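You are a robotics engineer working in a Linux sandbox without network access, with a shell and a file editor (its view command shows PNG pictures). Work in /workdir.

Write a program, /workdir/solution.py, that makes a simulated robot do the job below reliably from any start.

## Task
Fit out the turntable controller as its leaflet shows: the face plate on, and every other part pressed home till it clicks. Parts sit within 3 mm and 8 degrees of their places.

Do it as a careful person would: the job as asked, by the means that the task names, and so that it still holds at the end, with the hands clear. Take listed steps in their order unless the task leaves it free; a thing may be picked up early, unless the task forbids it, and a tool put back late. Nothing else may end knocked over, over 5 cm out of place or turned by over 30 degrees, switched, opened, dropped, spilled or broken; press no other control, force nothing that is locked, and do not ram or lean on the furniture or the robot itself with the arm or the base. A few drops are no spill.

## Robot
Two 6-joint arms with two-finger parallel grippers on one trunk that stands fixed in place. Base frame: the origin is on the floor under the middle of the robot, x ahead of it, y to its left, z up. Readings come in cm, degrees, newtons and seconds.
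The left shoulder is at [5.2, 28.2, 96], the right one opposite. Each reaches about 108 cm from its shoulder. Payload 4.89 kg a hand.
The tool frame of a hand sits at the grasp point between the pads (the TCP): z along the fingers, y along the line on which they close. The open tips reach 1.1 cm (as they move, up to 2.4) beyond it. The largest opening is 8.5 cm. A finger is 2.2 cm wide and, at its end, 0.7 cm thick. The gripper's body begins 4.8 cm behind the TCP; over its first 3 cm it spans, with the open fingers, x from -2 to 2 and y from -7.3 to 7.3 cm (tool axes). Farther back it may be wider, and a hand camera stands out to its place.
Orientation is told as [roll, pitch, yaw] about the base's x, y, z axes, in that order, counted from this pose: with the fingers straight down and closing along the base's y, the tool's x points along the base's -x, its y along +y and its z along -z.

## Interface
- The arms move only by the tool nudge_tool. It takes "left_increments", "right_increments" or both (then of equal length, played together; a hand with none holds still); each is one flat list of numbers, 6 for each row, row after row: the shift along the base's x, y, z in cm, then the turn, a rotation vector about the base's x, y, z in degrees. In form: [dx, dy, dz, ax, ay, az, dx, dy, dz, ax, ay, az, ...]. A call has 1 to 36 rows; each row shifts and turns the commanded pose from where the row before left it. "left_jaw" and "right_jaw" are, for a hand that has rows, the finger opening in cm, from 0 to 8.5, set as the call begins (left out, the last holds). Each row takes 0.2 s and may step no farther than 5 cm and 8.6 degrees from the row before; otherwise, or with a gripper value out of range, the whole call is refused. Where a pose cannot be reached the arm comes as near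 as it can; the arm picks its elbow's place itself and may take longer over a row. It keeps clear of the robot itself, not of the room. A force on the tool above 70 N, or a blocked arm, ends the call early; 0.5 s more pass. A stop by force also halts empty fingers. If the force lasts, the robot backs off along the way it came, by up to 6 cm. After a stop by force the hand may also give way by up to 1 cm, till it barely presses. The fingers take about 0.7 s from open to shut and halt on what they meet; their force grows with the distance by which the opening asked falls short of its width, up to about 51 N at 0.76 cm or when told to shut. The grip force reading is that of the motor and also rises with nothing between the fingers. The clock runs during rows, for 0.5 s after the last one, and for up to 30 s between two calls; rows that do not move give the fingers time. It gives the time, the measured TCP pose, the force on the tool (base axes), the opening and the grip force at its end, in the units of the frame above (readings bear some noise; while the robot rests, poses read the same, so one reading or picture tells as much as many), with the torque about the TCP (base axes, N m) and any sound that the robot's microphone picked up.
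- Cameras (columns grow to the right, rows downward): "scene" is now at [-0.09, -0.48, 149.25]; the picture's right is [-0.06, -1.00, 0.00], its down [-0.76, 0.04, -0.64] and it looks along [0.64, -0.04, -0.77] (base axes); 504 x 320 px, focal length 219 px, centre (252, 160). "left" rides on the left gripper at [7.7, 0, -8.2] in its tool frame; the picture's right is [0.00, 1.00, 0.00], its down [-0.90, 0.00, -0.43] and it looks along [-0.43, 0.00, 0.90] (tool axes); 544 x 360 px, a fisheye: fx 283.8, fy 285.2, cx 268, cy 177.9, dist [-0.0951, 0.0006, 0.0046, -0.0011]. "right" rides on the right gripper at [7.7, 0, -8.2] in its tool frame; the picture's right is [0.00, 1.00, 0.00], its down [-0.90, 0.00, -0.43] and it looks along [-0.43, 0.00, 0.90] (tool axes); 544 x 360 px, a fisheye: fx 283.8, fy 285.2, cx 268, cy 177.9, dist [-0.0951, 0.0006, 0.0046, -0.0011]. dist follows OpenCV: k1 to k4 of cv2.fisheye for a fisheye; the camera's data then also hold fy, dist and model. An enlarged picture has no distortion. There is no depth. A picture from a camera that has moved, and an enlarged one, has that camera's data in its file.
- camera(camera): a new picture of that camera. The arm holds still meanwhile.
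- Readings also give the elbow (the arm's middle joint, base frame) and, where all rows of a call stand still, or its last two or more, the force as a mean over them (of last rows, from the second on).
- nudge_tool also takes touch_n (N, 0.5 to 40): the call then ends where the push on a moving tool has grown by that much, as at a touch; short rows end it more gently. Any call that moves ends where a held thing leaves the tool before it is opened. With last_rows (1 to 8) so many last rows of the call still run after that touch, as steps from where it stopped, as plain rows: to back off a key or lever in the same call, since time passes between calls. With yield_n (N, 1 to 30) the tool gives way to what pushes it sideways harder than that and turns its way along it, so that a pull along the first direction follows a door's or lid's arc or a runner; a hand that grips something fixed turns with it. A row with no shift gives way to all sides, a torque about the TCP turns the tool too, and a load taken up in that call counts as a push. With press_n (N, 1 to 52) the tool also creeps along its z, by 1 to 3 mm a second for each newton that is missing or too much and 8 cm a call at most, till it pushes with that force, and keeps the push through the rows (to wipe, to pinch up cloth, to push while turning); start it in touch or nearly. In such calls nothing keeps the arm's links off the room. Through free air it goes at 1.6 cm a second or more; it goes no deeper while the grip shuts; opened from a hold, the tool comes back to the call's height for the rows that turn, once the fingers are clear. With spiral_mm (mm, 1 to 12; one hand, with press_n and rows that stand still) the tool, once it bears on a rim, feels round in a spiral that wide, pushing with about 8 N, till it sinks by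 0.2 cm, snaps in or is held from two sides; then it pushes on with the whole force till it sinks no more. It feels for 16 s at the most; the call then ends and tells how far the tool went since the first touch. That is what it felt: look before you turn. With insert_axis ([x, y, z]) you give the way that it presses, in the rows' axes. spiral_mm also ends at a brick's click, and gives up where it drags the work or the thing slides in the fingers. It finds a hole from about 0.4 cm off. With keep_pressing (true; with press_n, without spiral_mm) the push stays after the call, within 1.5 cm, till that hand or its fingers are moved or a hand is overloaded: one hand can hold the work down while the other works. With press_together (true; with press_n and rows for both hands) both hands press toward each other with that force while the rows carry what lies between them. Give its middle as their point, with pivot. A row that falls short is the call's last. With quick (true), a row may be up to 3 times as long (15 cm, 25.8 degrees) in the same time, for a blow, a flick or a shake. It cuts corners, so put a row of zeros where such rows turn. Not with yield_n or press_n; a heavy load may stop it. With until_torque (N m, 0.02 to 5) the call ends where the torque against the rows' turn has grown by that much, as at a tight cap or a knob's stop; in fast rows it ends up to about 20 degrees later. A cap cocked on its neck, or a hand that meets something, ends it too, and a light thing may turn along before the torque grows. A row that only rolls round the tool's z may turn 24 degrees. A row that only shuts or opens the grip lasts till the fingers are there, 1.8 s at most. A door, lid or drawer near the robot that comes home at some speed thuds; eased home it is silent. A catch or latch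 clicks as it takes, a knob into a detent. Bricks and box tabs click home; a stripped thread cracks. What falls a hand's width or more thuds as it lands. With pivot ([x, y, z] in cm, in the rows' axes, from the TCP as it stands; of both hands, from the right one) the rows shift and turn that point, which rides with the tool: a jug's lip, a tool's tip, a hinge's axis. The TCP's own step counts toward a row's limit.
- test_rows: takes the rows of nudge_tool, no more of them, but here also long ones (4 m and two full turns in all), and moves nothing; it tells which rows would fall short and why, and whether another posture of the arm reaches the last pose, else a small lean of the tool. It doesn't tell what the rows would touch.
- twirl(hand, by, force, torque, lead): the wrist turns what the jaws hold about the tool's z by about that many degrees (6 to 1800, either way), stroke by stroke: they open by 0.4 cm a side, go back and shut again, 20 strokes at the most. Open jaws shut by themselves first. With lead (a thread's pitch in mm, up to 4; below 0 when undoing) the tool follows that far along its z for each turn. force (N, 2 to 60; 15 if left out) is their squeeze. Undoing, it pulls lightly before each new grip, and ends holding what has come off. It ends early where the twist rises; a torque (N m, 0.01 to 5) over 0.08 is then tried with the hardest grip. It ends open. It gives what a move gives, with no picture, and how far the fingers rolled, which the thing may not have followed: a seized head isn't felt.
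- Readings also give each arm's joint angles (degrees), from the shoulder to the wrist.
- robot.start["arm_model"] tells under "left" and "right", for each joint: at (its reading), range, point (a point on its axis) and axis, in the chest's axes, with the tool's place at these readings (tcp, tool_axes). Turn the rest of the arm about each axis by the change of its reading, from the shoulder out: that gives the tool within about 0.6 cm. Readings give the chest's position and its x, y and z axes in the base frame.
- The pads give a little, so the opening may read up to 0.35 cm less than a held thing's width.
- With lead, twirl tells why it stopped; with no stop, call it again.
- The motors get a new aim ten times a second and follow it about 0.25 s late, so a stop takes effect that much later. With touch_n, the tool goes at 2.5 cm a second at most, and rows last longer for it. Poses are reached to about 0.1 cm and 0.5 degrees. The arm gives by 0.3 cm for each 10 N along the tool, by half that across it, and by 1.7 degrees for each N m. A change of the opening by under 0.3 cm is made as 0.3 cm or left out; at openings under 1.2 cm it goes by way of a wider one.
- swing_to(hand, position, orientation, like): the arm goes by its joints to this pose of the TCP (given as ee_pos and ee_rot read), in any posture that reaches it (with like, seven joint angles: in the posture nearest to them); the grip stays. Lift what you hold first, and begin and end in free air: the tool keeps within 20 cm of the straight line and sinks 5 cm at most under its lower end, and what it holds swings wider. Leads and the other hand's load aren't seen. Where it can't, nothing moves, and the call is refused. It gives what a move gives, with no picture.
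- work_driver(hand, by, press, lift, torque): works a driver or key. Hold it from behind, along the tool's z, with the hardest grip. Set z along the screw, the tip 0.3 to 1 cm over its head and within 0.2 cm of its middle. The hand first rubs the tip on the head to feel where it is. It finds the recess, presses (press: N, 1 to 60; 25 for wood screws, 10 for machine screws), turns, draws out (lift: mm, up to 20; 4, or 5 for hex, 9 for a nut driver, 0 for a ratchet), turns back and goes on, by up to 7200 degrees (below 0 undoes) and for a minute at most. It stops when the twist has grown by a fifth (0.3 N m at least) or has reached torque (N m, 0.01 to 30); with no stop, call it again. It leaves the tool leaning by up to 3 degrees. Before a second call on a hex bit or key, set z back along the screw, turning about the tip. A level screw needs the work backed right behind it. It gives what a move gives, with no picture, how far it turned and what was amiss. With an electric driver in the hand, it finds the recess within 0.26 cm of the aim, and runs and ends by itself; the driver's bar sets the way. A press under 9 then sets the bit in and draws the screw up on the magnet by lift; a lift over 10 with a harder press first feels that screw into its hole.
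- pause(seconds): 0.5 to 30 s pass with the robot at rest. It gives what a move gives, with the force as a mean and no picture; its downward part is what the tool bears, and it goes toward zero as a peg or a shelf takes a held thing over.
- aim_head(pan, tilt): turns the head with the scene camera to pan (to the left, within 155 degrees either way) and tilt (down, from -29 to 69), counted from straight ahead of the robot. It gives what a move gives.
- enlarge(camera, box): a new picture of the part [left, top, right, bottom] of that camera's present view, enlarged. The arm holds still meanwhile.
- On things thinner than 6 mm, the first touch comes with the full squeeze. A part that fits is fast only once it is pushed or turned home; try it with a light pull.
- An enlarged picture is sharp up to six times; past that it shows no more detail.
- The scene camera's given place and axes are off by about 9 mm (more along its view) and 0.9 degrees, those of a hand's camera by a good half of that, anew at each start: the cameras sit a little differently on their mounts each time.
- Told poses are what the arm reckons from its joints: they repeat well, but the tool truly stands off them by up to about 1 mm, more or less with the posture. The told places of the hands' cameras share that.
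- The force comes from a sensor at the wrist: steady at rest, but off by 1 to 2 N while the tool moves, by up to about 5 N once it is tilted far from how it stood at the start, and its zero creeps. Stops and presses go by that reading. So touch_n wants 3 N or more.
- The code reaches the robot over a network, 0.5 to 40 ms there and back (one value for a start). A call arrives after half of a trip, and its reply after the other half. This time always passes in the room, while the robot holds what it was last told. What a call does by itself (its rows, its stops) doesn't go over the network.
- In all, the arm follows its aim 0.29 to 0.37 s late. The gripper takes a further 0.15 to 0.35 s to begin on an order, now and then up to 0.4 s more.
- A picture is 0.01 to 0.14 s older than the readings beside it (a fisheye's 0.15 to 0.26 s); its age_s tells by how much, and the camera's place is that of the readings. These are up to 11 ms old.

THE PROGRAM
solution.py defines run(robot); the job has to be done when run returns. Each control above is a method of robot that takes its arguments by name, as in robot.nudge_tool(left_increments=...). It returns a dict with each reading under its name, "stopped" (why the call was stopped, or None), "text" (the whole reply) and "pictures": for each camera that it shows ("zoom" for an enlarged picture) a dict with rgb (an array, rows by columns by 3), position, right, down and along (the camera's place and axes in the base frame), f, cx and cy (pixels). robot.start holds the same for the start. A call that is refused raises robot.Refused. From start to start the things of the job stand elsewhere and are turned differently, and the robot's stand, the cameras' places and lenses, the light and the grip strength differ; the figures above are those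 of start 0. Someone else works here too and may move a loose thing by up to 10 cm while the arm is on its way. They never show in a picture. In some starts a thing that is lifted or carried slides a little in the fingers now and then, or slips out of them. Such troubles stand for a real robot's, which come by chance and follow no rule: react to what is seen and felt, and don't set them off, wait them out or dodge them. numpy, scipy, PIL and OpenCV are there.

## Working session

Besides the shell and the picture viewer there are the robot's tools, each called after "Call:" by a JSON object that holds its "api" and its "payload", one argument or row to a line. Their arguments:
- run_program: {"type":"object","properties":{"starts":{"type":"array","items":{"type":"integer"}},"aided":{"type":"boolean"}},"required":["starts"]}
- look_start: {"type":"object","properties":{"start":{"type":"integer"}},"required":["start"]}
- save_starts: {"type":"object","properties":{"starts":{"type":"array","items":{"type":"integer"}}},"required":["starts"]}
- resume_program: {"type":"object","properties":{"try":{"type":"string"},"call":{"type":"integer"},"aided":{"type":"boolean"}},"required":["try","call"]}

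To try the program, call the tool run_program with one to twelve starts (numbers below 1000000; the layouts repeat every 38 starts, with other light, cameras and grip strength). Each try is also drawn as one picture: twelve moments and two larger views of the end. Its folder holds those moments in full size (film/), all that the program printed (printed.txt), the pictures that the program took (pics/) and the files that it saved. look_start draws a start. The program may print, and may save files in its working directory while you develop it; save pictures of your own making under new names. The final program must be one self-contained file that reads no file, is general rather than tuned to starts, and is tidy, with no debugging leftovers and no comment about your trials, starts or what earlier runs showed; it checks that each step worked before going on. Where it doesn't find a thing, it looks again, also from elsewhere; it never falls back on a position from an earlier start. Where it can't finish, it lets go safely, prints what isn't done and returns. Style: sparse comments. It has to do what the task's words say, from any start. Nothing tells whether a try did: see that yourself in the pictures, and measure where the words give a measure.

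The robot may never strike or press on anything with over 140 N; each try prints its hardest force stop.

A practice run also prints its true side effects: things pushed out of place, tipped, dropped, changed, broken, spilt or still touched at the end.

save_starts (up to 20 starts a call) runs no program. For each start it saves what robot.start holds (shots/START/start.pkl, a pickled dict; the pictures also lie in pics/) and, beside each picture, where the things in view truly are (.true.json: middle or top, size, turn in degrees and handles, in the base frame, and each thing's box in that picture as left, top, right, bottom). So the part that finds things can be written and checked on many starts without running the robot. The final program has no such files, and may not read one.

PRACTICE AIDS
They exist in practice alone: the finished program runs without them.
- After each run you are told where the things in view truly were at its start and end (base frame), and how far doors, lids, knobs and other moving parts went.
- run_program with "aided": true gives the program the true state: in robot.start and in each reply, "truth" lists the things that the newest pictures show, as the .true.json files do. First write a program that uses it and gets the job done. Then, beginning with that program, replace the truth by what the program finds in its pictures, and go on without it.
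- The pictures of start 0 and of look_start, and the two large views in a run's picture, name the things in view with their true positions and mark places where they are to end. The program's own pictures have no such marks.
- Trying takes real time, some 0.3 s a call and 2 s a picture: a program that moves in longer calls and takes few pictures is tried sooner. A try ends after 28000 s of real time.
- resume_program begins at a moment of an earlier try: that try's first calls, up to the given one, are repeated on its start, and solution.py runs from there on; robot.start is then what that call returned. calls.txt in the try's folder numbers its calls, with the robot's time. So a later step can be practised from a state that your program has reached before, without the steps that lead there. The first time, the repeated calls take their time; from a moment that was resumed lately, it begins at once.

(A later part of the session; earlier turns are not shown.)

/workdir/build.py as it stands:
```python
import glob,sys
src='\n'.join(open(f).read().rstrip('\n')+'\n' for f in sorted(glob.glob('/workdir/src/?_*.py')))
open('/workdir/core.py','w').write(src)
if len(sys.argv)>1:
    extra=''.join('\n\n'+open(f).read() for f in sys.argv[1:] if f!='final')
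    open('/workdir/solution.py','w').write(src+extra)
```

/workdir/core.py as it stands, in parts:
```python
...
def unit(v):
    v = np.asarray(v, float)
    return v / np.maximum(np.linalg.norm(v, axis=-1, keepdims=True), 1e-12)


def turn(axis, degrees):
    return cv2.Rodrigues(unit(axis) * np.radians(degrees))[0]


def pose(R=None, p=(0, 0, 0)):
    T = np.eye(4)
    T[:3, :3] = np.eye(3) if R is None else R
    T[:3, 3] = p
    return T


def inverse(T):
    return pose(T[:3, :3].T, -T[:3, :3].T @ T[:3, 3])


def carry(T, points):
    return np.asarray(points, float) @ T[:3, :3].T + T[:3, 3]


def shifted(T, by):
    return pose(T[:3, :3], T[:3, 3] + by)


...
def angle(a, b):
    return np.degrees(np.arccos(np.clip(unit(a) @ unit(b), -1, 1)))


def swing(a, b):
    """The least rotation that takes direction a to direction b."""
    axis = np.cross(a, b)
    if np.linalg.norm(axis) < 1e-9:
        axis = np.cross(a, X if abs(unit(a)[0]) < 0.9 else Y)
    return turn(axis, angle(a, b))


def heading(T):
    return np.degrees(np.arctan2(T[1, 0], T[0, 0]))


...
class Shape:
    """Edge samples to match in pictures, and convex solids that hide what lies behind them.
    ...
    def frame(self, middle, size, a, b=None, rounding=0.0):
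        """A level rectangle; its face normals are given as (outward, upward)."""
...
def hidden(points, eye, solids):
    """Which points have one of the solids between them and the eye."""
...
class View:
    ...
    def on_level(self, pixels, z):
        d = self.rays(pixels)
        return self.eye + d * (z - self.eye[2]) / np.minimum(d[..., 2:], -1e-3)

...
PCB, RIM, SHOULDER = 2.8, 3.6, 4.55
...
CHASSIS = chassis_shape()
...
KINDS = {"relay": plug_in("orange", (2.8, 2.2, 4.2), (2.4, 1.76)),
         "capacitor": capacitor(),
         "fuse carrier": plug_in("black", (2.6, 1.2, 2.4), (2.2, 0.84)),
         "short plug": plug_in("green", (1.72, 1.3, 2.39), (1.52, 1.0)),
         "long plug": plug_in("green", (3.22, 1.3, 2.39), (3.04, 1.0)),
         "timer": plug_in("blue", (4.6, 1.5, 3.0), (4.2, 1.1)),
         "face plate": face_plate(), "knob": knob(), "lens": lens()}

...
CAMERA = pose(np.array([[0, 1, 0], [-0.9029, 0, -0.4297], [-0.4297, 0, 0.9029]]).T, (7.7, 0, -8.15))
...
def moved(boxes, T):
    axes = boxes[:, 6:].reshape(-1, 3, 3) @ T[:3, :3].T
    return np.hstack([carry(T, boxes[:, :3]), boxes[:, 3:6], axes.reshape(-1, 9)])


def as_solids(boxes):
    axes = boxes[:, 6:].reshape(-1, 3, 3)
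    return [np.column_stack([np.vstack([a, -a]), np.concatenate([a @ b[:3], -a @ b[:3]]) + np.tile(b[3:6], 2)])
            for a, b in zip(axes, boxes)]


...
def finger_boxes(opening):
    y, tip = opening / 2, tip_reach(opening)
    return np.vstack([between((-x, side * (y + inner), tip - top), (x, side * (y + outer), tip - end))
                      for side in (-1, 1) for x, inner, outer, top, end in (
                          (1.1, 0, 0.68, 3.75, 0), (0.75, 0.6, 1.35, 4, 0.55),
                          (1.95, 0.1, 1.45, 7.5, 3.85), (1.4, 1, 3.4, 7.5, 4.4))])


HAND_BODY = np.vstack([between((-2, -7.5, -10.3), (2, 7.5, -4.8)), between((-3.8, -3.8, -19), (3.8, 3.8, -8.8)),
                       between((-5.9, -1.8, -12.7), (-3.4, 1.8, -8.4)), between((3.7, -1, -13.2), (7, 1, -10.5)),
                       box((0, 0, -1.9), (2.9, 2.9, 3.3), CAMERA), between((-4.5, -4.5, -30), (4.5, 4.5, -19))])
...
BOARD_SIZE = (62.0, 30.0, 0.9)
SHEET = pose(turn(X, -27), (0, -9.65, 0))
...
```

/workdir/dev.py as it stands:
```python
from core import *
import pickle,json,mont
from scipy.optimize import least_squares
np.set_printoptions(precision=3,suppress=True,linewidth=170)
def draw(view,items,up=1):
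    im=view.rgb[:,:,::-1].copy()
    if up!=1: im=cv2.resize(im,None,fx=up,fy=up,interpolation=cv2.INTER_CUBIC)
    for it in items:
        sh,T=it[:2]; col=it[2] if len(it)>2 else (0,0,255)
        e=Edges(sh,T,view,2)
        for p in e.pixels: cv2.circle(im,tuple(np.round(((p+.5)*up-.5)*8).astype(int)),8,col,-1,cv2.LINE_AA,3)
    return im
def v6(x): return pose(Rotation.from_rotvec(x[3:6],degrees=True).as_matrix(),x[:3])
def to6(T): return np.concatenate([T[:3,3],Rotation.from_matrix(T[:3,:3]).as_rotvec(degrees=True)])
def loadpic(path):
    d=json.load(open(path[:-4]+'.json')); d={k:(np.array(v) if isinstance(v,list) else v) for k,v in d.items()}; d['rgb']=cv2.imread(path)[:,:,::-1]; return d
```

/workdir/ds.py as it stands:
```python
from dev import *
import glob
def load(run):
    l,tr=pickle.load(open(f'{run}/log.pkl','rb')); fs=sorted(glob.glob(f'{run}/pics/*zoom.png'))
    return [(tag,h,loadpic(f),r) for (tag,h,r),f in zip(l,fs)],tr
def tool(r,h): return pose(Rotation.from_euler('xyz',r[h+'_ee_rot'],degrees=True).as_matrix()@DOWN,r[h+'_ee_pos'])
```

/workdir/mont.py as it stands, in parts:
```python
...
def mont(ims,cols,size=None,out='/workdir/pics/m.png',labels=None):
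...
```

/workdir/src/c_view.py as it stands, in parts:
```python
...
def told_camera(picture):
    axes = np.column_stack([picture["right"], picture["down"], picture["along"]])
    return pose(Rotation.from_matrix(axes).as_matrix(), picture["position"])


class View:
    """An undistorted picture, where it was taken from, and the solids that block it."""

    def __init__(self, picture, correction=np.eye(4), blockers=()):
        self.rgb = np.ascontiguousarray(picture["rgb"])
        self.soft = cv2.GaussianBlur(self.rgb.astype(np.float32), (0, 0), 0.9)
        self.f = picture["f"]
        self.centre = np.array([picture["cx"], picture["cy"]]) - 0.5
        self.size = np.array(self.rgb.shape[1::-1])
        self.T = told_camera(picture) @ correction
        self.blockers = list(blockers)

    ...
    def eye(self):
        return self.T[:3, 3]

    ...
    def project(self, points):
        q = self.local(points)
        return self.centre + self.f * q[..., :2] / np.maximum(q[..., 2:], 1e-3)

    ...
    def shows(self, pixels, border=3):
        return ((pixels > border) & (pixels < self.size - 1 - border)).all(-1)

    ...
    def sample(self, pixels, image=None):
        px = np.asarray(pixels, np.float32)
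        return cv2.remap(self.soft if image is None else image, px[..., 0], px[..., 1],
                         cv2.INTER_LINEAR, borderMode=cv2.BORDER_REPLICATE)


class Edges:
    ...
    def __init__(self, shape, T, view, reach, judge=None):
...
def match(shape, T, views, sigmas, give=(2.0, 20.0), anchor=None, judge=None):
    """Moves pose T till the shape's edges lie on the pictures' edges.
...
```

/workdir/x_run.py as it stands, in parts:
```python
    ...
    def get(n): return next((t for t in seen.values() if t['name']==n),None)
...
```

```bash
cd /workdir
python3 - <<'E'
import re
s=open('src/c_view.py').read()
s=s.replace('''    def __init__(self, picture, correction=np.eye(4), blockers=()):
        self.rgb = np.ascontiguousarray(picture["rgb"])
        self.soft = cv2.GaussianBlur(self.rgb.astype(np.float32), (0, 0), 0.9)
''','''    def __init__(self, picture, correction=np.eye(4), blockers=(), cast=np.zeros(2)):
        self.rgb = np.ascontiguousarray(picture["rgb"])
        self.soft = cv2.GaussianBlur(self.rgb.astype(np.float32), (0, 0), 0.9)
        self.cast = cast
''').replace('''        self.T = told_camera(picture) @ correction
''','''        self.told = told_camera(picture)
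        self.T = self.told @ correction
''')
open('src/c_view.py','w').write(s)
E
cat > src/g_colour.py <<'E'

# ---------------------------------------------------------------- colours

BOARD_TINT = np.array([-0.23, 0.16])
HUES = {"red": (0, 24), "orange": (-52, 26), "green": (-148, 30), "purple": (63, 30), "blue": (125, 30)}


def tint(rgb):
    """Red and blue against green, as logarithms: zero for grey, and the same in sun and shade."""
    level = np.log(rgb + 4.0)
    return level[..., ::2] - level[..., 1:2]


def colour_cast(rgb, cast):
    """A camera's cast, from the work board; the old value where the picture shows little of it."""
    tints = tint(cv2.blur(rgb, (5, 5))[::4, ::4]).reshape(-1, 2) - BOARD_TINT
    for width in (0.16, 0.1, 0.06):
        near = np.linalg.norm(tints - cast, axis=1) < width
        if near.mean() > 0.06:
            cast = np.median(tints[near], axis=0)
    return cast


def shade(view, scale):
    """Each pixel's brightness against that of the 8 cm round it; scale is in pixels per cm."""
    light = view.soft.mean(2)
    small = cv2.resize(light, None, fx=min(1, 3 / scale), fy=min(1, 3 / scale), interpolation=cv2.INTER_AREA)
    ground = cv2.medianBlur(cv2.copyMakeBorder(small.astype(np.uint8), *[12] * 4, cv2.BORDER_REFLECT), 25)
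    return light / (cv2.resize(ground[12:-12, 12:-12], light.shape[::-1]) + 1.0)


def colour_mask(view, colour, scale, dark=0.6):
    tints = tint(cv2.GaussianBlur(view.soft, (0, 0), 0.8)) - view.cast
    u, v = tints[..., 0], tints[..., 1]
    depth = np.hypot(u, v)
    if colour == "board":
        mask = np.linalg.norm(tints - 0.95 * BOARD_TINT, axis=2) < 0.13
    elif colour == "white":
        mask = (depth < 0.12) & (view.soft.mean(2) > 70)
    elif colour == "black":
        ratio = shade(view, scale)
        mask = (ratio < dark) & ((depth < 0.17) | ((ratio < 0.36) & (depth < 0.33)))
    else:
        hue, width = HUES[colour]
        mask = (np.abs((np.degrees(np.arctan2(v, u)) - hue + 180) % 360 - 180) < width) & (depth > 0.27)
        if colour == "blue":
            mask &= v + 0.45 * u > 0.16
    return mask.astype(np.uint8)


def blobs(mask, scale, thin=0.2):
    """The outlines of a mask's patches, without anything thinner than so many cm."""
    size = 2 * int(thin * scale / 2) + 1
    mask = cv2.morphologyEx(mask, cv2.MORPH_CLOSE, np.ones((3, 3), np.uint8))
    for outline in cv2.findContours(mask, cv2.RETR_EXTERNAL, cv2.CHAIN_APPROX_NONE)[0]:
        if cv2.contourArea(outline) > 0.02 * scale ** 2:
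            cv2.drawContours(mask, [outline], 0, 1, -1)
    mask = cv2.morphologyEx(mask, cv2.MORPH_OPEN, cv2.getStructuringElement(cv2.MORPH_ELLIPSE, (size, size)))
    found = cv2.findContours(mask, cv2.RETR_EXTERNAL, cv2.CHAIN_APPROX_NONE)[0]
    return [c[:, 0].astype(np.float32) for c in found if cv2.contourArea(c) > 0.3 * scale ** 2]


def footprint(points):
    """The pose and size of the smallest level rectangle round these points, with x along its length."""
    middle, size, yaw = cv2.minAreaRect(np.float32(points[:, :2]))
    return pose(turn(Z, yaw + 90 * (size[1] > size[0])), (*middle, points[:, 2].mean())), np.sort(size)[::-1]


def outline_near(view, colour, point, reach, dark=0.6):
    """The patch of this colour that lies at a point, or within reach of it."""
    scale, pixel = view.scale(point), tuple(view.project(point))
    found = blobs(colour_mask(view, colour, scale, dark), scale, 0.55 if colour == "black" else 0.2)
    found = [(cv2.pointPolygonTest(cv2.convexHull(c), pixel, True) / scale, c) for c in found]
    inside, outline = max(found, key=lambda pair: pair[0], default=(-99, None))
    return outline if inside > -reach else None
E
cat > src/h_pose.py <<'E'

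# ---------------------------------------------------------------- how a part lies

def resting_turns(kind):
    """The ways in which a part can rest on a level top, heading aside."""
    turns = [np.eye(3), turn(X, 90), turn(X, 180)]
    return turns if kind.round else turns + [turn(Y, 90)]


def trial_turns(kind):
    """Orientations to try, and which of them are resting ones."""
    resting = [turn(Z, yaw) @ R for R in resting_turns(kind) for yaw in range(0, 360, 6)]
    n = np.arange(500)
    angles = np.column_stack([n * 137.508, np.degrees(np.arccos(1 - (2 * n + 1) / len(n))), 0 * n])
    angles = np.vstack([angles + (0, 0, roll) for roll in range(0, 1 if kind.round else 180, 10)])
    turns = np.concatenate([resting, Rotation.from_euler("ZYZ", angles, degrees=True).as_matrix()])
    return turns, np.arange(len(turns)) < len(resting)


def apart(kind, R, others):
    """The angles between one orientation and others, counting a part's symmetry."""
    agree = others[..., :, 2] @ R[:, 2]
    if not kind.round:
        agree = np.minimum(agree, np.abs(others[..., :, 0] @ R[:, 0]))
    return np.degrees(np.arccos(np.clip(agree, -1, 1)))


def touching_planes(view, outline):
    """Planes through the camera that touch an outline, as rows of normal and offset."""
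    t = np.arange(24) * np.pi / 12
    ways = np.column_stack([np.cos(t), np.sin(t)])
    reach = outline @ ways.T
    normals = unit(np.column_stack([view.f * ways, ways @ view.centre - reach.max(0)])) @ view.T[:3, :3].T
    return np.column_stack([normals, normals @ view.eye])[view.shows(outline[reach.argmax(0)], 1)]


def loss(gap):
    """A patch may be too large, by a shadow or a neighbour, more often than too small."""
    return np.log1p((gap / 0.06) ** 2) * np.where(gap > 0, 1, 1.5)


def likely_poses(kind, planes, count):
    """The poses, each unlike the others, in which a part fills the space between the planes best."""
    turns, resting = trial_turns(kind)
    normals = planes[:, :3]
    room = planes[:, 3] - (np.float32(normals @ turns) @ np.float32(kind.corners.T)).max(2)
    weight = np.ones_like(room)
    for width in (0.3, 0.15, 0.08, 0.08):
        H = (weight @ (normals[:, :, None] * normals[:, None]).reshape(-1, 9)).reshape(-1, 3, 3)
        places = np.linalg.solve(H + 1e-9 * np.eye(3), ((weight * room) @ normals)[..., None])[..., 0]
        gap = room - places @ normals.T
        weight = np.where(gap > 0, 1, 1.5) / (1 + (gap / width) ** 2)
    cost, poses = loss(gap).mean(1), []
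    for free in (resting.copy(), ~resting):
        for _ in range(count):
            if free.any():
                best = np.flatnonzero(free)[cost[free].argmin()]
                poses.append(pose(turns[best], places[best]))
                free &= apart(kind, turns[best], turns) > 25
    return poses


def at_rest(kind, T):
    """The resting pose nearest to T, and how far it is turned from T."""
    up = T[2, :3]
    ways = [Z, -Z] + ([unit(up * (1, 1, 0))] if kind.round else [X, -X, Y, -Y])
    way = T[:3, :3] @ max(ways, key=lambda w: w @ up)
    R = swing(way, Z) @ T[:3, :3]
    return pose(R, carry(T, kind.middle) - R @ kind.middle), angle(way, Z)


def lowest(kind, T):
    return carry(T, kind.corners)[:, 2].min()


def end_marks(kind, T, view):
    """How well the ends that face the camera agree with a light top and a plain foot: -1 to 1."""
    facing = unit(view.eye - T[:3, 3]) @ T[:3, 2]
    if kind.colour not in ("purple", "black") or not kind.round or abs(facing) < 0.2:
        return 0.0
    t = np.arange(12) * np.pi / 6
    ring = 0.55 * np.column_stack([np.cos(t), np.sin(t), 0 * t]) + (0, 0, kind.size[2] * (facing > 0))
    pixels = view.project(carry(T, ring))[None]
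    if kind.colour == "purple":
        light = np.linalg.norm(tint(view.sample(pixels)) - view.cast, axis=2) < 0.3
    else:
        light = view.sample(pixels, np.float32(shade(view, view.scale(T[:3, 3])))) > 0.6
    return (2 * light.mean() - 1) * np.sign(facing)


def read_part(names, views, point, levels):
    """Which of these kinds of part lies at the point, and how: a list of (score, name, pose), best first."""
    colour = KINDS[names[0]].colour
    bounds = []
    for dark in (0.6, 0.42) if colour == "black" else (0.6,):
        outlines = [(v, outline_near(v, colour, point, 1.5, dark)) for v in views]
        planes = [touching_planes(v, outline) for v, outline in outlines if outline is not None]
        if len(planes) > 1:
            bounds.append(np.vstack(planes))
    readings = []
    for name in names:
        kind, tried = KINDS[name], []
        for T in (T for planes in bounds if len(planes) > 12 for T in likely_poses(kind, planes, 3)):
            if any(apart(kind, T[:3, :3], U[:3, :3]) < 8 and np.linalg.norm(T - U) < 0.3 for U in tried):
                continue
            tried.append(T)
            T, support = match(kind.shape, T, views, (0.14, 0.08, 0.04, 0.025), (0.5, 15))
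            corners = carry(T, kind.corners)
            misfit = min(loss(p[:, 3] - (p[:, :3] @ corners.T).max(1)).mean() for p in bounds)
            adrift = np.abs(lowest(kind, T) - np.array(levels)).min()
            score = support - 0.12 * misfit - 0.2 * min(adrift, 1) - 0.06 * min(at_rest(kind, T)[1] / 8, 1)
            readings.append((score + 0.1 * np.mean([end_marks(kind, T, v) for v in views]), name, T))
    return sorted(readings, key=lambda reading: -reading[0])
E
cat > u3.py <<'E'
from ds import *
import time,sys
MARKS=np.array([(x,y,z) for x in(-8,8) for y in(-6,6) for z in(2.8,4.5)])
def calib(views,C):
    seen=[];
    for v in views:
        T,s=match(CHASSIS,C,[v],(.8,.5,.3,.15,.08,.04,.03)); seen.append(v.project(carry(T,MARKS)))
    def f(x):
        r=[x[3:5]/.2,x[6:]/.6]
        for v,s in zip(views,seen):
            v.T=v.told@v6(x[6:]); r.append(((v.project(carry(C@v6(x[:6]),MARKS))-s)/v.scale(C[:3,3])/.05).ravel())
        return np.concatenate(r)
    o=least_squares(f,np.zeros(12)); return v6(o.x[6:]),C@v6(o.x[:6]),np.sqrt(np.mean(o.fun[8:]**2))*.05
NM={'fuse carrier':'fuse carrier','timer module':'timer','fluted knob':'knob','red lamp lens':'lens','orange relay':'relay','short terminal plug':'short plug','long terminal plug':'long plug','round capacitor':'capacitor'}
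ims=[];lab=[]
for s in map(int,sys.argv[1:]):
    d,tr=load(f'runs/009_start{s}')
    t=next(t for t in tr if t['name']=='controller chassis'); C=pose(turn(Z,t['yaw']),(*t['centre'][:2],74.9))
    for h in('right','left'):
        vs=[View(p) for tag,hh,p,r in d if hh==h and tag=='chassis']
        if not vs: continue
        M,C1,e=calib(vs,C); cast=np.zeros(2)
        for v in vs: cast=colour_cast(v.rgb,cast)
        print(s,h,to6(M),to6(inverse(C)@C1),round(e,3),cast)
        for tag in dict.fromkeys(x[0] for x in d if x[1]==h and x[0][0]=='{'):
            t=json.loads(tag)
            if t['name'] not in NM: continue
            vs=[View(p,M,cast=cast) for tg,hh,p,r in d if tg==tag]; k=KINDS[NM[t['name']]]
            t0=time.time(); R=read_part([n for n in KINDS if KINDS[n].colour==k.colour],vs,np.array(t['centre']),(74,74.9)); dt=time.time()-t0
            if not R: print('  none',t); continue
            sc,n,T=R[0]; k=KINDS[n]; riv=next((r[0] for r in R if r[1]!=n or apart(k,T[:3,:3],r[2][:3,:3])>20),-9)
            print(f"  {t['name'][:12]:12} {n:12} sc {sc:.2f} rival {riv:.2f} tilt {angle(T[:3,2],Z):.0f}/{t['tilt']} off",(carry(T,k.middle)-t['centre']).round(2),f'{dt:.1f}s')
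            if k.colour=='black' or sc-riv<.05: ims+=[draw(v,[(k.shape,T)])[130:450,130:450] for v in vs[:2]]; lab+=[f'{s} {n} {sc:.2f}']*len(vs[:2])
mont.mont(ims,8,(235,235),labels=lab)
E
python3 build.py && python3 u3.py 1 5 13 32
```

```text
1 right [-0.38  -0.246  0.427 -0.543 -0.635  0.534] [-0.235 -0.114  0.13  -1.191  0.71  -0.757] 0.127 [-0.034 -0.007]
  fuse carrier fuse carrier sc -0.04 rival -0.12 tilt 67/70 off [-0.06 -0.09  0.3 ] 1.1s
  fuse carrier fuse carrier sc 0.11 rival 0.01 tilt 92/90 off [-0.16  0.21  0.17] 0.4s
  timer module timer        sc 0.18 rival 0.00 tilt 91/90 off [-0.2   0.06  0.29] 0.2s
  fluted knob  knob         sc 0.16 rival 0.03 tilt 27/33 off [-0.17  0.16  0.09] 0.9s
  red lamp len lens         sc 0.47 rival 0.39 tilt 87/0 off [-0.39  0.22  0.07] 0.1s
1 left [ 0.082  0.172  0.12  -0.118  0.225  0.041] [-0.045  0.001 -0.088 -0.094  0.073  0.099] 0.01 [-0.056  0.009]
  orange relay relay        sc 0.47 rival -0.00 tilt 90/90 off [ 0.07 -0.03 -0.13] 0.2s
  short termin short plug   sc 0.57 rival 0.10 tilt 91/90 off [ 0.06  0.08 -0.04] 0.3s
  long termina long plug    sc 0.51 rival 0.17 tilt 91/90 off [ 0.07  0.03 -0.02] 0.3s
  round capaci capacitor    sc 0.56 rival 0.28 tilt 90/90 off [ 0.03  0.04 -0.04] 0.1s
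  fluted knob  knob         sc 0.57 rival 0.21 tilt 90/90 off [ 0.09  0.03 -0.1 ] 1.1s
5 right [-0.339 -0.233 -0.729  0.431  0.485  0.095] [-0.022  0.048 -0.099 -0.038  0.05  -0.408] 0.009 [ 0.035 -0.075]
  fuse carrier fuse carrier sc 0.21 rival -0.07 tilt 127/127 off [ 0.01  0.03 -0.07] 1.0s
  fuse carrier fuse carrier sc 0.17 rival 0.08 tilt 92/90 off [-0.02  0.07 -0.06] 0.4s
  timer module timer        sc 0.43 rival 0.04 tilt 90/90 off [ 0.06  0.02 -0.09] 0.2s
  fluted knob  knob         sc 0.71 rival 0.24 tilt 1/0 off [-0.02  0.11 -0.08] 0.7s
  fluted knob  knob         sc 0.79 rival 0.17 tilt 0/0 off [-0.02  0.03 -0.08] 0.4s
  red lamp len lens         sc 0.52 rival 0.46 tilt 1/0 off [-0.03  0.05 -0.1 ] 0.1s
5 left [-0.423 -0.345 -0.596 -0.623 -0.697 -0.158] [ 0.017  0.016  0.126  0.057 -0.142 -0.347] 0.018 [ 0.016 -0.063]
  orange relay relay        sc 0.49 rival -0.14 tilt 90/90 off [-0.07 -0.    0.08] 0.2s
  short termin short plug   sc 0.55 rival 0.17 tilt 90/90 off [-0.02  0.    0.15] 0.3s
  long termina long plug    sc 0.55 rival 0.23 tilt 91/90 off [-0.04 -0.04  0.19] 0.3s
  round capaci capacitor    sc 0.45 rival 0.43 tilt 90/90 off [-0.01  0.03  0.15] 0.1s
13 right [-0.107  0.27   0.715  0.346  0.419 -0.073] [-0.032  0.008  0.111  0.045  0.028 -0.263] 0.011 [ 0.008 -0.015]
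  fuse carrier fuse carrier sc 0.45 rival 0.17 tilt 90/90 off [0.06 0.   0.01] 0.4s
  fuse carrier fuse carrier sc 0.36 rival -0.11 tilt 90/90 off [-0.04  0.    0.09] 1.0s
  long termina long plug    sc 0.55 rival 0.13 tilt 90/90 off [-0.11 -0.04  0.04] 0.3s
  timer module timer        sc 0.50 rival 0.13 tilt 91/90 off [ 0.02 -0.04  0.13] 0.2s
  fluted knob  knob         sc 0.79 rival 0.17 tilt 0/0 off [-0.05  0.01  0.12] 0.7s
  fluted knob  knob         sc 0.75 rival 0.21 tilt 1/0 off [0.07 0.02 0.01] 0.7s
  red lamp len lens         sc 0.44 rival 0.31 tilt 161/161 off [-0.06 -0.06  0.11] 0.1s
13 left [-0.182  0.116 -0.094 -0.245 -0.196 -0.049] [-0.054 -0.123 -0.116 -0.001  0.034 -0.136] 0.008 [-0.016 -0.029]
  orange relay relay        sc 0.43 rival -0.08 tilt 91/90 off [-0.02  0.08 -0.15] 0.2s
  short termin short plug   sc 0.59 rival 0.26 tilt 91/90 off [-0.01  0.09  0.  ] 0.3s
  round capaci capacitor    sc 0.33 rival 0.28 tilt 90/90 off [-0.01  0.11 -0.06] 0.1s
32 right [ 0.033 -0.944 -0.325 -1.288  0.673 -0.75 ] [-0.159 -0.127  0.274 -0.58   0.999  0.806] 0.085 [-0.015 -0.022]
  orange relay relay        sc 0.63 rival 0.20 tilt 90/90 off [0.07 0.09 0.08] 0.2s
  fuse carrier fuse carrier sc 0.18 rival 0.01 tilt 92/90 off [-0.    0.07  0.27] 0.7s
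  fuse carrier fuse carrier sc 0.16 rival 0.03 tilt 88/90 off [0.05 0.01 0.1 ] 0.6s
  short termin short plug   sc 0.42 rival 0.19 tilt 91/90 off [ 0.15 -0.07  0.4 ] 0.3s
  long termina long plug    sc 0.54 rival 0.10 tilt 89/90 off [-0.1  -0.05  0.3 ] 0.3s
  timer module timer        sc 0.50 rival 0.35 tilt 91/90 off [ 0.06 -0.07  0.18] 0.2s
  round capaci capacitor    sc 0.37 rival 0.25 tilt 90/90 off [-0.04  0.14  0.3 ] 0.1s
  fluted knob  knob         sc 0.38 rival 0.04 tilt 1/0 off [0.03 0.06 0.29] 0.4s
  fluted knob  knob         sc 0.65 rival 0.20 tilt 1/0 off [0.03 0.16 0.29] 0.7s
  red lamp len lens         sc 0.73 rival 0.40 tilt 1/0 off [-0.12  0.07  0.28] 0.1s
32 left [ 0.517 -0.089  0.499  0.388 -0.511 -0.308] [ 0.046 -0.046  0.017 -0.079  0.045  0.229] 0.013 [-0.02  -0.035]
```

View /workdir/pics/m.png

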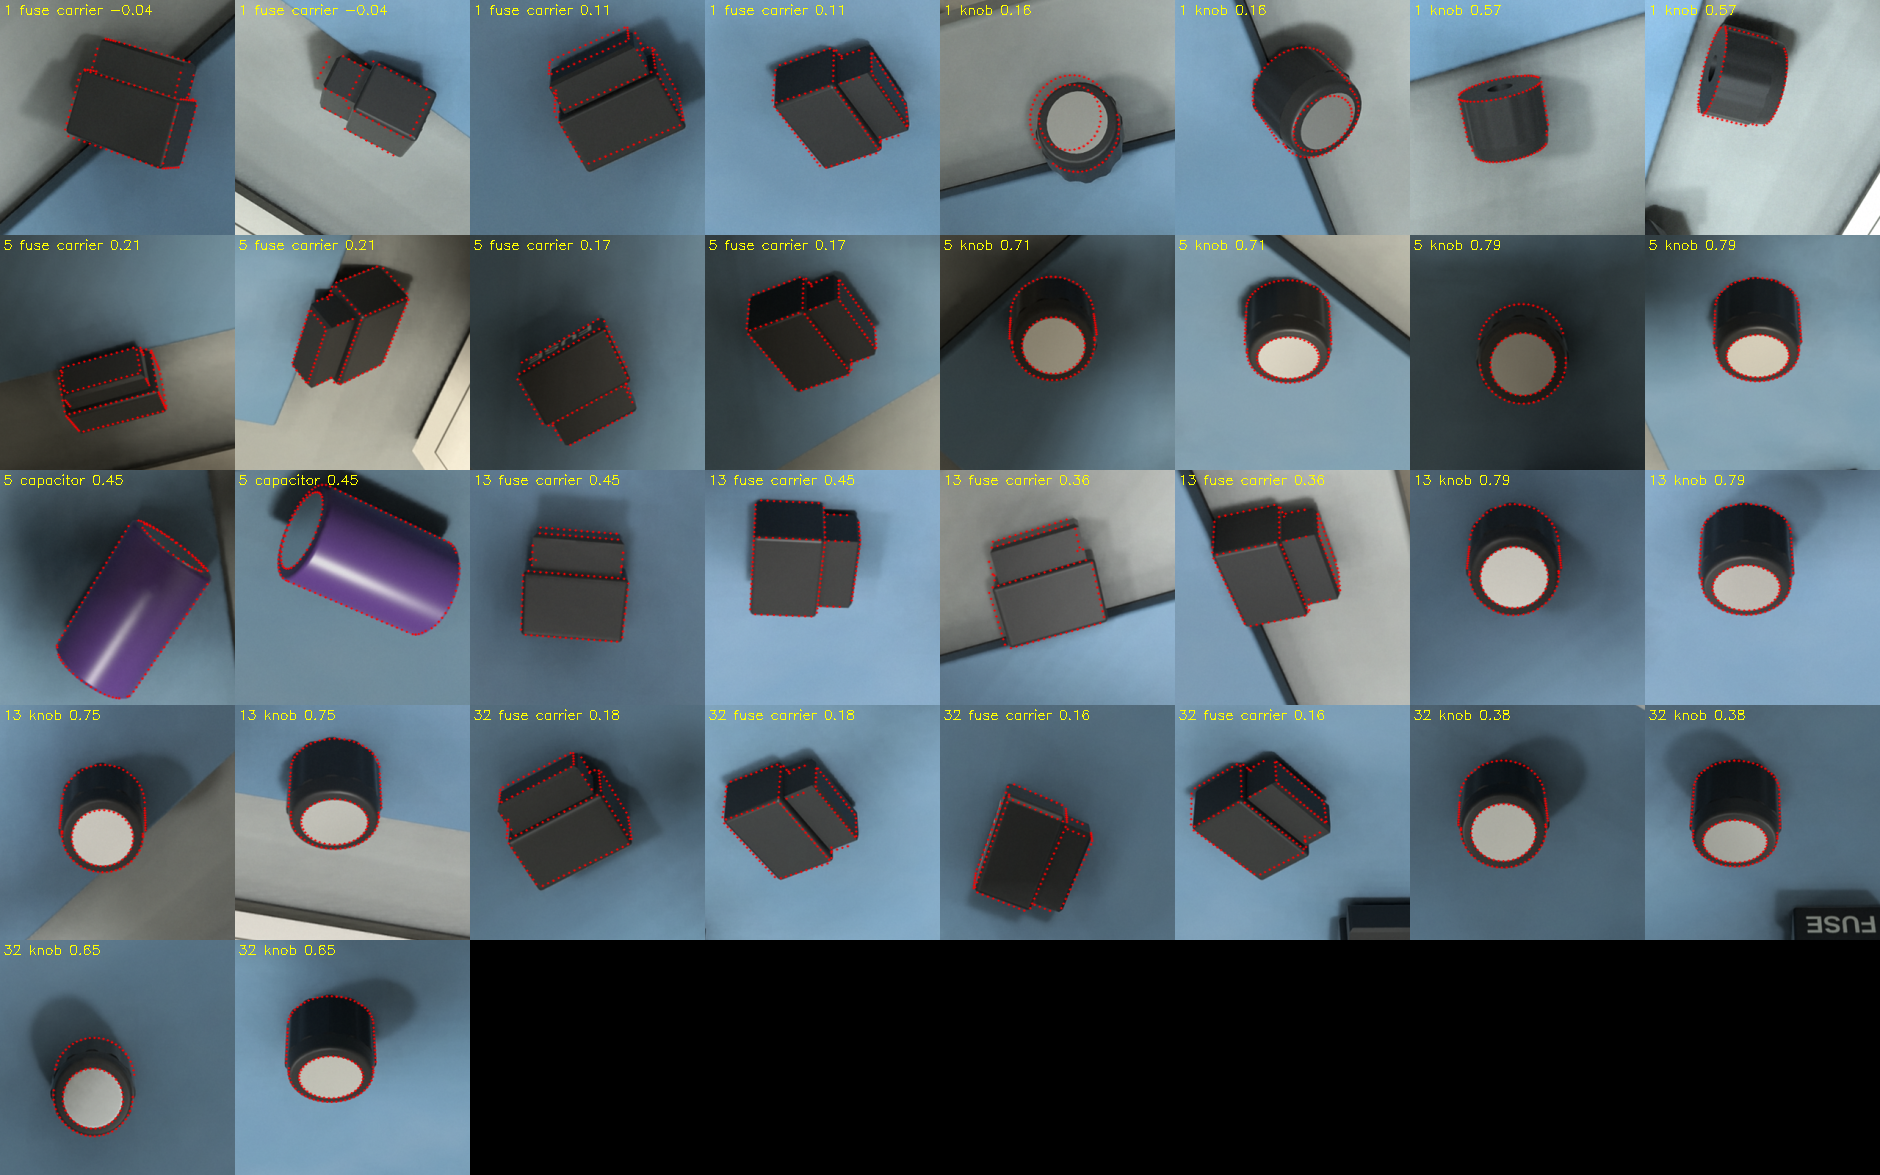

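```bash
cd /workdir && cat > u4.py <<'E'
from ds import *
for s in (1,32):
    d,tr=load(f'runs/009_start{s}')
    t=next(t for t in tr if t['name']=='controller chassis'); C=pose(turn(Z,t['yaw']),(*t['centre'][:2],74.9))
    for tag,hh,p,r in d:
        if hh=='right' and tag=='chassis':
            v=View(p); T,sp=match(CHASSIS,C,[v],(.8,.5,.3,.15,.08,.04,.03)); print(s,round(sp,2),to6(inverse(C)@T),to6(inverse(tool(r,hh)@CAMERA)@v.T),p.get('age_s'))
E
python3 u4.py
```

```text
1 0.37 [-0.94  -0.034  0.226 -2.991  0.837 -0.588] [-0.022 -0.003  0.054  0.073  0.073 -0.013] 0.256
1 0.81 [-0.22  -0.854  0.538 -0.321  0.412 -0.064] [ 0.012 -0.013  0.034 -0.122  0.046  0.024] 0.235
1 0.48 [ 0.717 -0.205  0.714 -1.18  -0.668  0.584] [ 0.019 -0.007  0.061 -0.143 -0.025 -0.098] 0.228
32 0.37 [ 0.275  0.221 -0.183 -3.428 -0.058 -0.498] [ 0.051 -0.053  0.019  0.034  0.012  0.039] 0.219
32 0.82 [-0.555  0.37   0.253  0.36   0.008 -0.198] [ 0.018  0.005  0.044 -0.098 -0.002  0.055] 0.223
32 0.81 [-0.638 -0.279  0.079  0.321  0.455 -0.05 ] [ 0.009  0.009  0.027 -0.114 -0.037 -0.022] 0.219
```

```bash
cd /workdir && cat > src/i_find.py <<'E'

# ---------------------------------------------------------------- finding things

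BOARD = Shape(0.6).frame((0, 0, 0), BOARD_SIZE[:2], (1, 0), (0, 1))
PANEL = Shape(0.5).frame((0, 14.85, 0), (42, 29.7), (0, 1))
LYING_BACK = SHEET @ pose(turn(X, 90))


def firm_match(shape, T, views, spread, give, enough=0.68):
    """Matches from several starting points, within spread of T, till one fits well."""
    sigmas = [s for s in (0.8, 0.5, 0.3) if s <= spread] + [0.16, 0.09, 0.05, 0.03]
    best = T, 0.0
    for way in (0 * X, X, -X, Y, -Y, X + Y, X - Y, Y - X, -X - Y):
        trial = match(shape, shifted(T, 0.6 * spread * way), views, sigmas, give, T)
        best = max(best, trial, key=lambda fit: fit[1])
        if best[1] > enough:
            break
    return best


def board_in_scene(view, level):
    """The work board's rough pose, with y pointing away from the robot."""
    scale, best = view.f / 110, (14, None)
    for outline in blobs(colour_mask(view, "board", scale) | colour_mask(view, "green", scale), scale, 1.5):
        T, size = footprint(view.on_level(outline, level))
        best = min(best, (np.linalg.norm(size - BOARD_SIZE[:2]), T), key=lambda fit: fit[0])
    T = best[1]
    return T if T is None or T[:2, 1] @ T[:2, 3] > 0 else T @ pose(turn(Z, 180))


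def board_edge(edges, colour):
    """Favours edges with the board's blue on the inside alone."""
    blue = np.linalg.norm(tint(colour) - edges.view.cast - BOARD_TINT, axis=2) < 0.14
    return 0.05 + (blue[:, :-4] & ~blue[:, 4:]) * 0.95


def find_chassis(views, board):
    """The chassis' pose from its green circuit board, in the view that shows most of that."""
    level, found = board[2, 3], []
    for view in views:
        scale = view.scale(view.on_level(view.centre, level))
        for outline in blobs(colour_mask(view, "green", scale), scale, 1.0):
            T, size = footprint(view.on_level(outline, level + PCB))
            if size.prod() > 120 and (np.abs(carry(inverse(board), T[:3, 3])[:2]) < (36, 20)).all():
                found.append((np.linalg.norm(size - (20.4, 13.8)), shifted(T, -PCB * Z), view))
    best = None, 0.45
    for _, T, view in sorted(found, key=lambda entry: entry[0])[:3]:
        for yaw in (0, 180):
            trial = firm_match(CHASSIS, T @ pose(turn(Z, yaw)), [view], 0.8, (1.5, (0.7, 0.7, 8)), 0.6)
            best = max(best, trial, key=lambda fit: fit[1])
        if best[1] > 0.6:
            break
    return best[0]


def find_leaflet(views, board):
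    """The leaflet stands behind the board: a bright, printed panel that leans back."""
    edge, out = PANEL.rows[::4, :3], np.cross(PANEL.rows[::4, 3:6], Z)
    out *= np.sign(((edge - (0, 14.85, 0)) * out).sum(1))[:, None]
    low = edge[:, 1] < 20
    rings = carry(LYING_BACK, np.stack([edge[low] + d * out[low] for d in (-0.6, 0.6, -4.5, 2.2)]))
    maps = []
    for view in views:
        scale = view.scale(view.on_level(view.centre, board[2, 3]))
        light = np.log(cv2.GaussianBlur(view.soft.min(2), (0, 0), 0.25 * scale) + 8)
        busy = np.abs(cv2.Laplacian(np.log(view.soft.mean(2) + 8), -1, ksize=3)) > 0.12
        maps.append((light, np.minimum(4 * cv2.blur(np.float32(busy), (int(2 * scale) + 1,) * 2), 1)))

    def best_of(T, xs, ys, yaws):
        places = np.array([carry(T, (x, y, 0)) for x in xs for y in ys])
        best = -1, T
        for R in (T[:3, :3] @ turn(Z, yaw) for yaw in yaws):
            total, count = 0, 20
            for view, (light, busy) in zip(views, maps):
                pixels = view.project((rings @ R.T)[:, None] + places[None, :, None])
                seen = view.shows(pixels).all(0)
                step = view.sample(pixels[0], light) - view.sample(pixels[1], light)
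                print_inside = view.sample(pixels[2], busy) - view.sample(pixels[3], busy)
                total = total + (seen * (np.clip(step / 0.15, -1, 1) + print_inside)).sum(1)
                count = count + seen.sum(1)
            score = total / count
            best = max(best, (score.max(), pose(R, places[score.argmax()])), key=lambda fit: fit[0])
        return best

    _, T = best_of(board @ pose(p=(0, 0, -BOARD_SIZE[2])), np.arange(-30, 31, 1.5), np.arange(24, 42), range(-28, 29, 4))
    score, T = best_of(T, np.arange(-2, 2.1, 0.4), np.arange(-1.2, 1.3, 0.2), np.arange(-3, 3.1, 0.75))
    return T if score > 0.45 else None


def patches(view, colour, level):
    """The place, area and outline of each patch of a colour that is clear of what blocks the view."""
    scale = view.scale(view.on_level(view.centre, level))
    for outline in blobs(colour_mask(view, colour, scale), scale, 0.6 if colour == "black" else 0.35):
        points = view.on_level(outline, level)
        if hidden(points[::4], view.eye, view.blockers).mean() < 0.5:
            T, size = footprint(points)
            yield T[:3, 3], size, points


def plate_guesses(view, board, level):
    """Poses of long white patches on the board."""
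    scale = view.scale(view.on_level(view.centre, level))
    inside = np.zeros(view.rgb.shape[:2], np.uint8)
    corners = carry(board, [(x * 30.3, y * 14.3, 0) for x, y in ((1, 1), (1, -1), (-1, -1), (-1, 1))])
    cv2.fillConvexPoly(inside, np.int32(view.project(corners)), 1)
    for outline in blobs(colour_mask(view, "white", scale) & inside, scale, 2.0):
        T, size = footprint(view.on_level(outline, level + KINDS["face plate"].size[2]))
        if 8 < size[0] < 23 and 3 < size[1] < 6.5:
            yield pose(T[:3, :3], (*T[:2, 3], level)), size


def read_plate(views, guess):
    """The face plate's poses near a guess, either way round: a list of (score, name, pose), best first."""
    shape, give = KINDS["face plate"].shape, ((3, 3, 1), (3, 3, 10))
    starts = [guess @ pose(p=(x, 0, 0)) for x in (0, -1.5, 1.5, -3, 3, -4.5, 4.5)]
    T = max((match(shape, S, views, (0.6, 0.35, 0.2, 0.1), give) for S in starts), key=lambda fit: fit[1])[0]
    fits = [match(shape, T @ pose(turn(Z, yaw)), views, (0.15, 0.08, 0.04, 0.03), (1, 5)) for yaw in (0, 180)]
    return sorted(((support, "face plate", T) for T, support in fits), key=lambda reading: -reading[0])
E
cat > u5.py <<'E'
from ds import *
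import time
for s in range(38):
    st=pickle.load(open(f'shots/{s}/start.pkl','rb')); v=View(st['pictures']['scene'])
    B=board_in_scene(v,74.9); tr=json.load(open(glob.glob(f'shots/{s}/pics/*scene.true.json')[0])); tr=tr if isinstance(tr,list) else tr['things']
    t=next((t for t in tr if t['name']=='blue work board'),None)
    print(s,None if B is None else ((B[:2,3]-t['centre'][:2]).round(1).tolist(),round(heading(B)-t['yaw'])) if t else B[:2,3],end='; ')
print()
ims=[]
for s in (1,5,13,32):
    d,tr=load(f'runs/009_start{s}')
    G=lambda n:next(pose(turn(Z,t['yaw']),(*t['centre'][:2],t['foot_top_z'][0])) for t in tr if t['name']==n)
    Bt=shifted(G('blue work board'),.9*Z); B=board_in_scene(View(d[1][2]),74.9)
    if B is None: print('no board'); B=shifted(Bt,(1.5,1,0))
    vs=[]
    for tag,h,p,r in d:
        if tag=='survey':
            v=View(p,blockers=as_solids(moved(np.vstack([finger_boxes(8.5),HAND_BODY[:1]]),tool(r,h)))); v.cast=colour_cast(v.rgb,v.cast); vs.append(v)
    t0=time.time(); B2,sp=match(BOARD,B,vs,(2,1.2,.7,.4,.2),((5,5,.5),(.3,.3,8)),judge=board_edge); print(s,'board',to6(inverse(Bt)@B),to6(inverse(Bt)@B2),round(sp,2))
    C=find_chassis(vs,B2); print('  chassis',to6(inverse(G('controller chassis'))@C),time.time()-t0)
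    L=find_leaflet(vs,B2); print('  leaflet',L is not None and to6(inverse(G('controller leaflet'))@L),time.time()-t0)
    for v in vs: 
        for T,size in plate_guesses(v,B2,74.9): print('  plate',to6(inverse(G('face plate'))@T)[[0,1,5]],size,end='')
    print()
    ims+=[draw(v,[(BOARD,B2),(CHASSIS,C),(PANEL,G('controller leaflet')@LYING_BACK,(0,255,0))]+([(PANEL,L@LYING_BACK)] if L is not None else [])) for v in (vs[2],vs[5])]
mont.mont(ims,4,(470,470))
E
python3 build.py && python3 u5.py
```

```text
0 ([0.2, 0.6], 1); 1 ([0.6, -0.2], 1); 2 ([-0.4, 1.0], -1); 3 ([94.1, 83.4], -106); 4 None; 5 ([-0.8, -0.3], 0); 6 ([169.2, 108.8], -109); 7 ([-0.3, -2.1], -1); 8 ([2.5, 1.0], 1); 9 ([0.6, -1.5], 0); 10 ([-0.1, 2.0], 0); 11 ([-0.0, 0.3], 1); 12 ([-1.5, 0.6], 0); 13 [81.477 -6.504]; 14 ([1.1, 1.0], 1); 15 ([-2.5, -0.3], -1); 16 ([-0.3, 0.9], 0); 17 ([68.6, 60.5], 67); 18 ([1.6, 2.1], 0); 19 ([1.3, -0.1], -1); 20 ([-3.6, 0.6], 1); 21 ([-0.9, 0.1], 1); 22 ([-0.2, 1.4], 0); 23 ([-2.7, 0.2], -1); 24 ([1.0, 1.6], -1); 25 ([1.0, 2.2], 1); 26 ([-2.9, -1.0], 0); 27 ([1.3, -0.0], 1); 28 ([0.2, -1.0], 0); 29 ([-0.6, 1.2], 1); 30 ([0.2, 1.5], 0); 31 ([0.1, 1.5], -1); 32 ([-3.8, 1.6], 0); 33 ([95.0, 96.0], -96); 34 ([-2.0, -0.2], -1); 35 ([0.5, 0.1], -1); 36 ([-2.6, -1.0], 0); 37 ([2.7, 0.9], 0); 
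1 board [ 0.478  0.207 -0.     0.     0.     0.43 ] [ 0.161 -0.081 -0.14   0.054 -0.366  0.152] 0.41
  chassis [ 0.158 -0.285 -0.117 -0.588  0.146  0.056] 0.9708468914031982
  leaflet [-14.914  -5.705  -0.117   0.058  -0.366   2.902] 1.9948248863220215
  plate [ -0.486   0.105 179.957] [17.09   4.108]  plate [  5.193  -0.261 179.991] [9.314 4.062]  plate [ -1.511  -0.276 179.974] [15.933  4.099]  plate [  0.198  -0.293 179.974] [19.317  4.138]
5 board [-0.338 -0.69  -0.     0.     0.    -0.403] [-0.033  0.52  -0.638  0.448 -0.07   0.613] 0.23
  chassis [-0.069  0.986 -0.816 -0.067 -0.676 -0.482] 0.9412345886230469
  leaflet [-1.177 -2.507 -0.432  0.447 -0.078 -1.387] 2.018549680709839
  plate [  0.769   0.962 179.808] [18.604  3.958]  plate [  4.659   0.164 179.651] [8.019 4.103]  plate [ -1.871   0.205 179.635] [16.945  3.978]  plate [ -0.864   0.194 179.633] [19.062  4.09 ]
13 board [   8.492  -71.723    0.      -0.      -0.    -178.046] [   8.492  -71.723    0.      -0.      -0.    -178.046] 0.0Traceback (most recent call last):
  File "/workdir/u5.py", line 20, in <module>
    C=find_chassis(vs,B2); print('  chassis',to6(inverse(G('controller chassis'))@C),time.time()-t0)
                                                 ~~~~~~~~~~~~~~~~~~~~~~~~~~~~~~~~^~
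ValueError: matmul: Input operand 1 does not have enough dimensions (has 0, gufunc core with signature (n?,k),(k,m?)->(n?,m?) requires 1)
```

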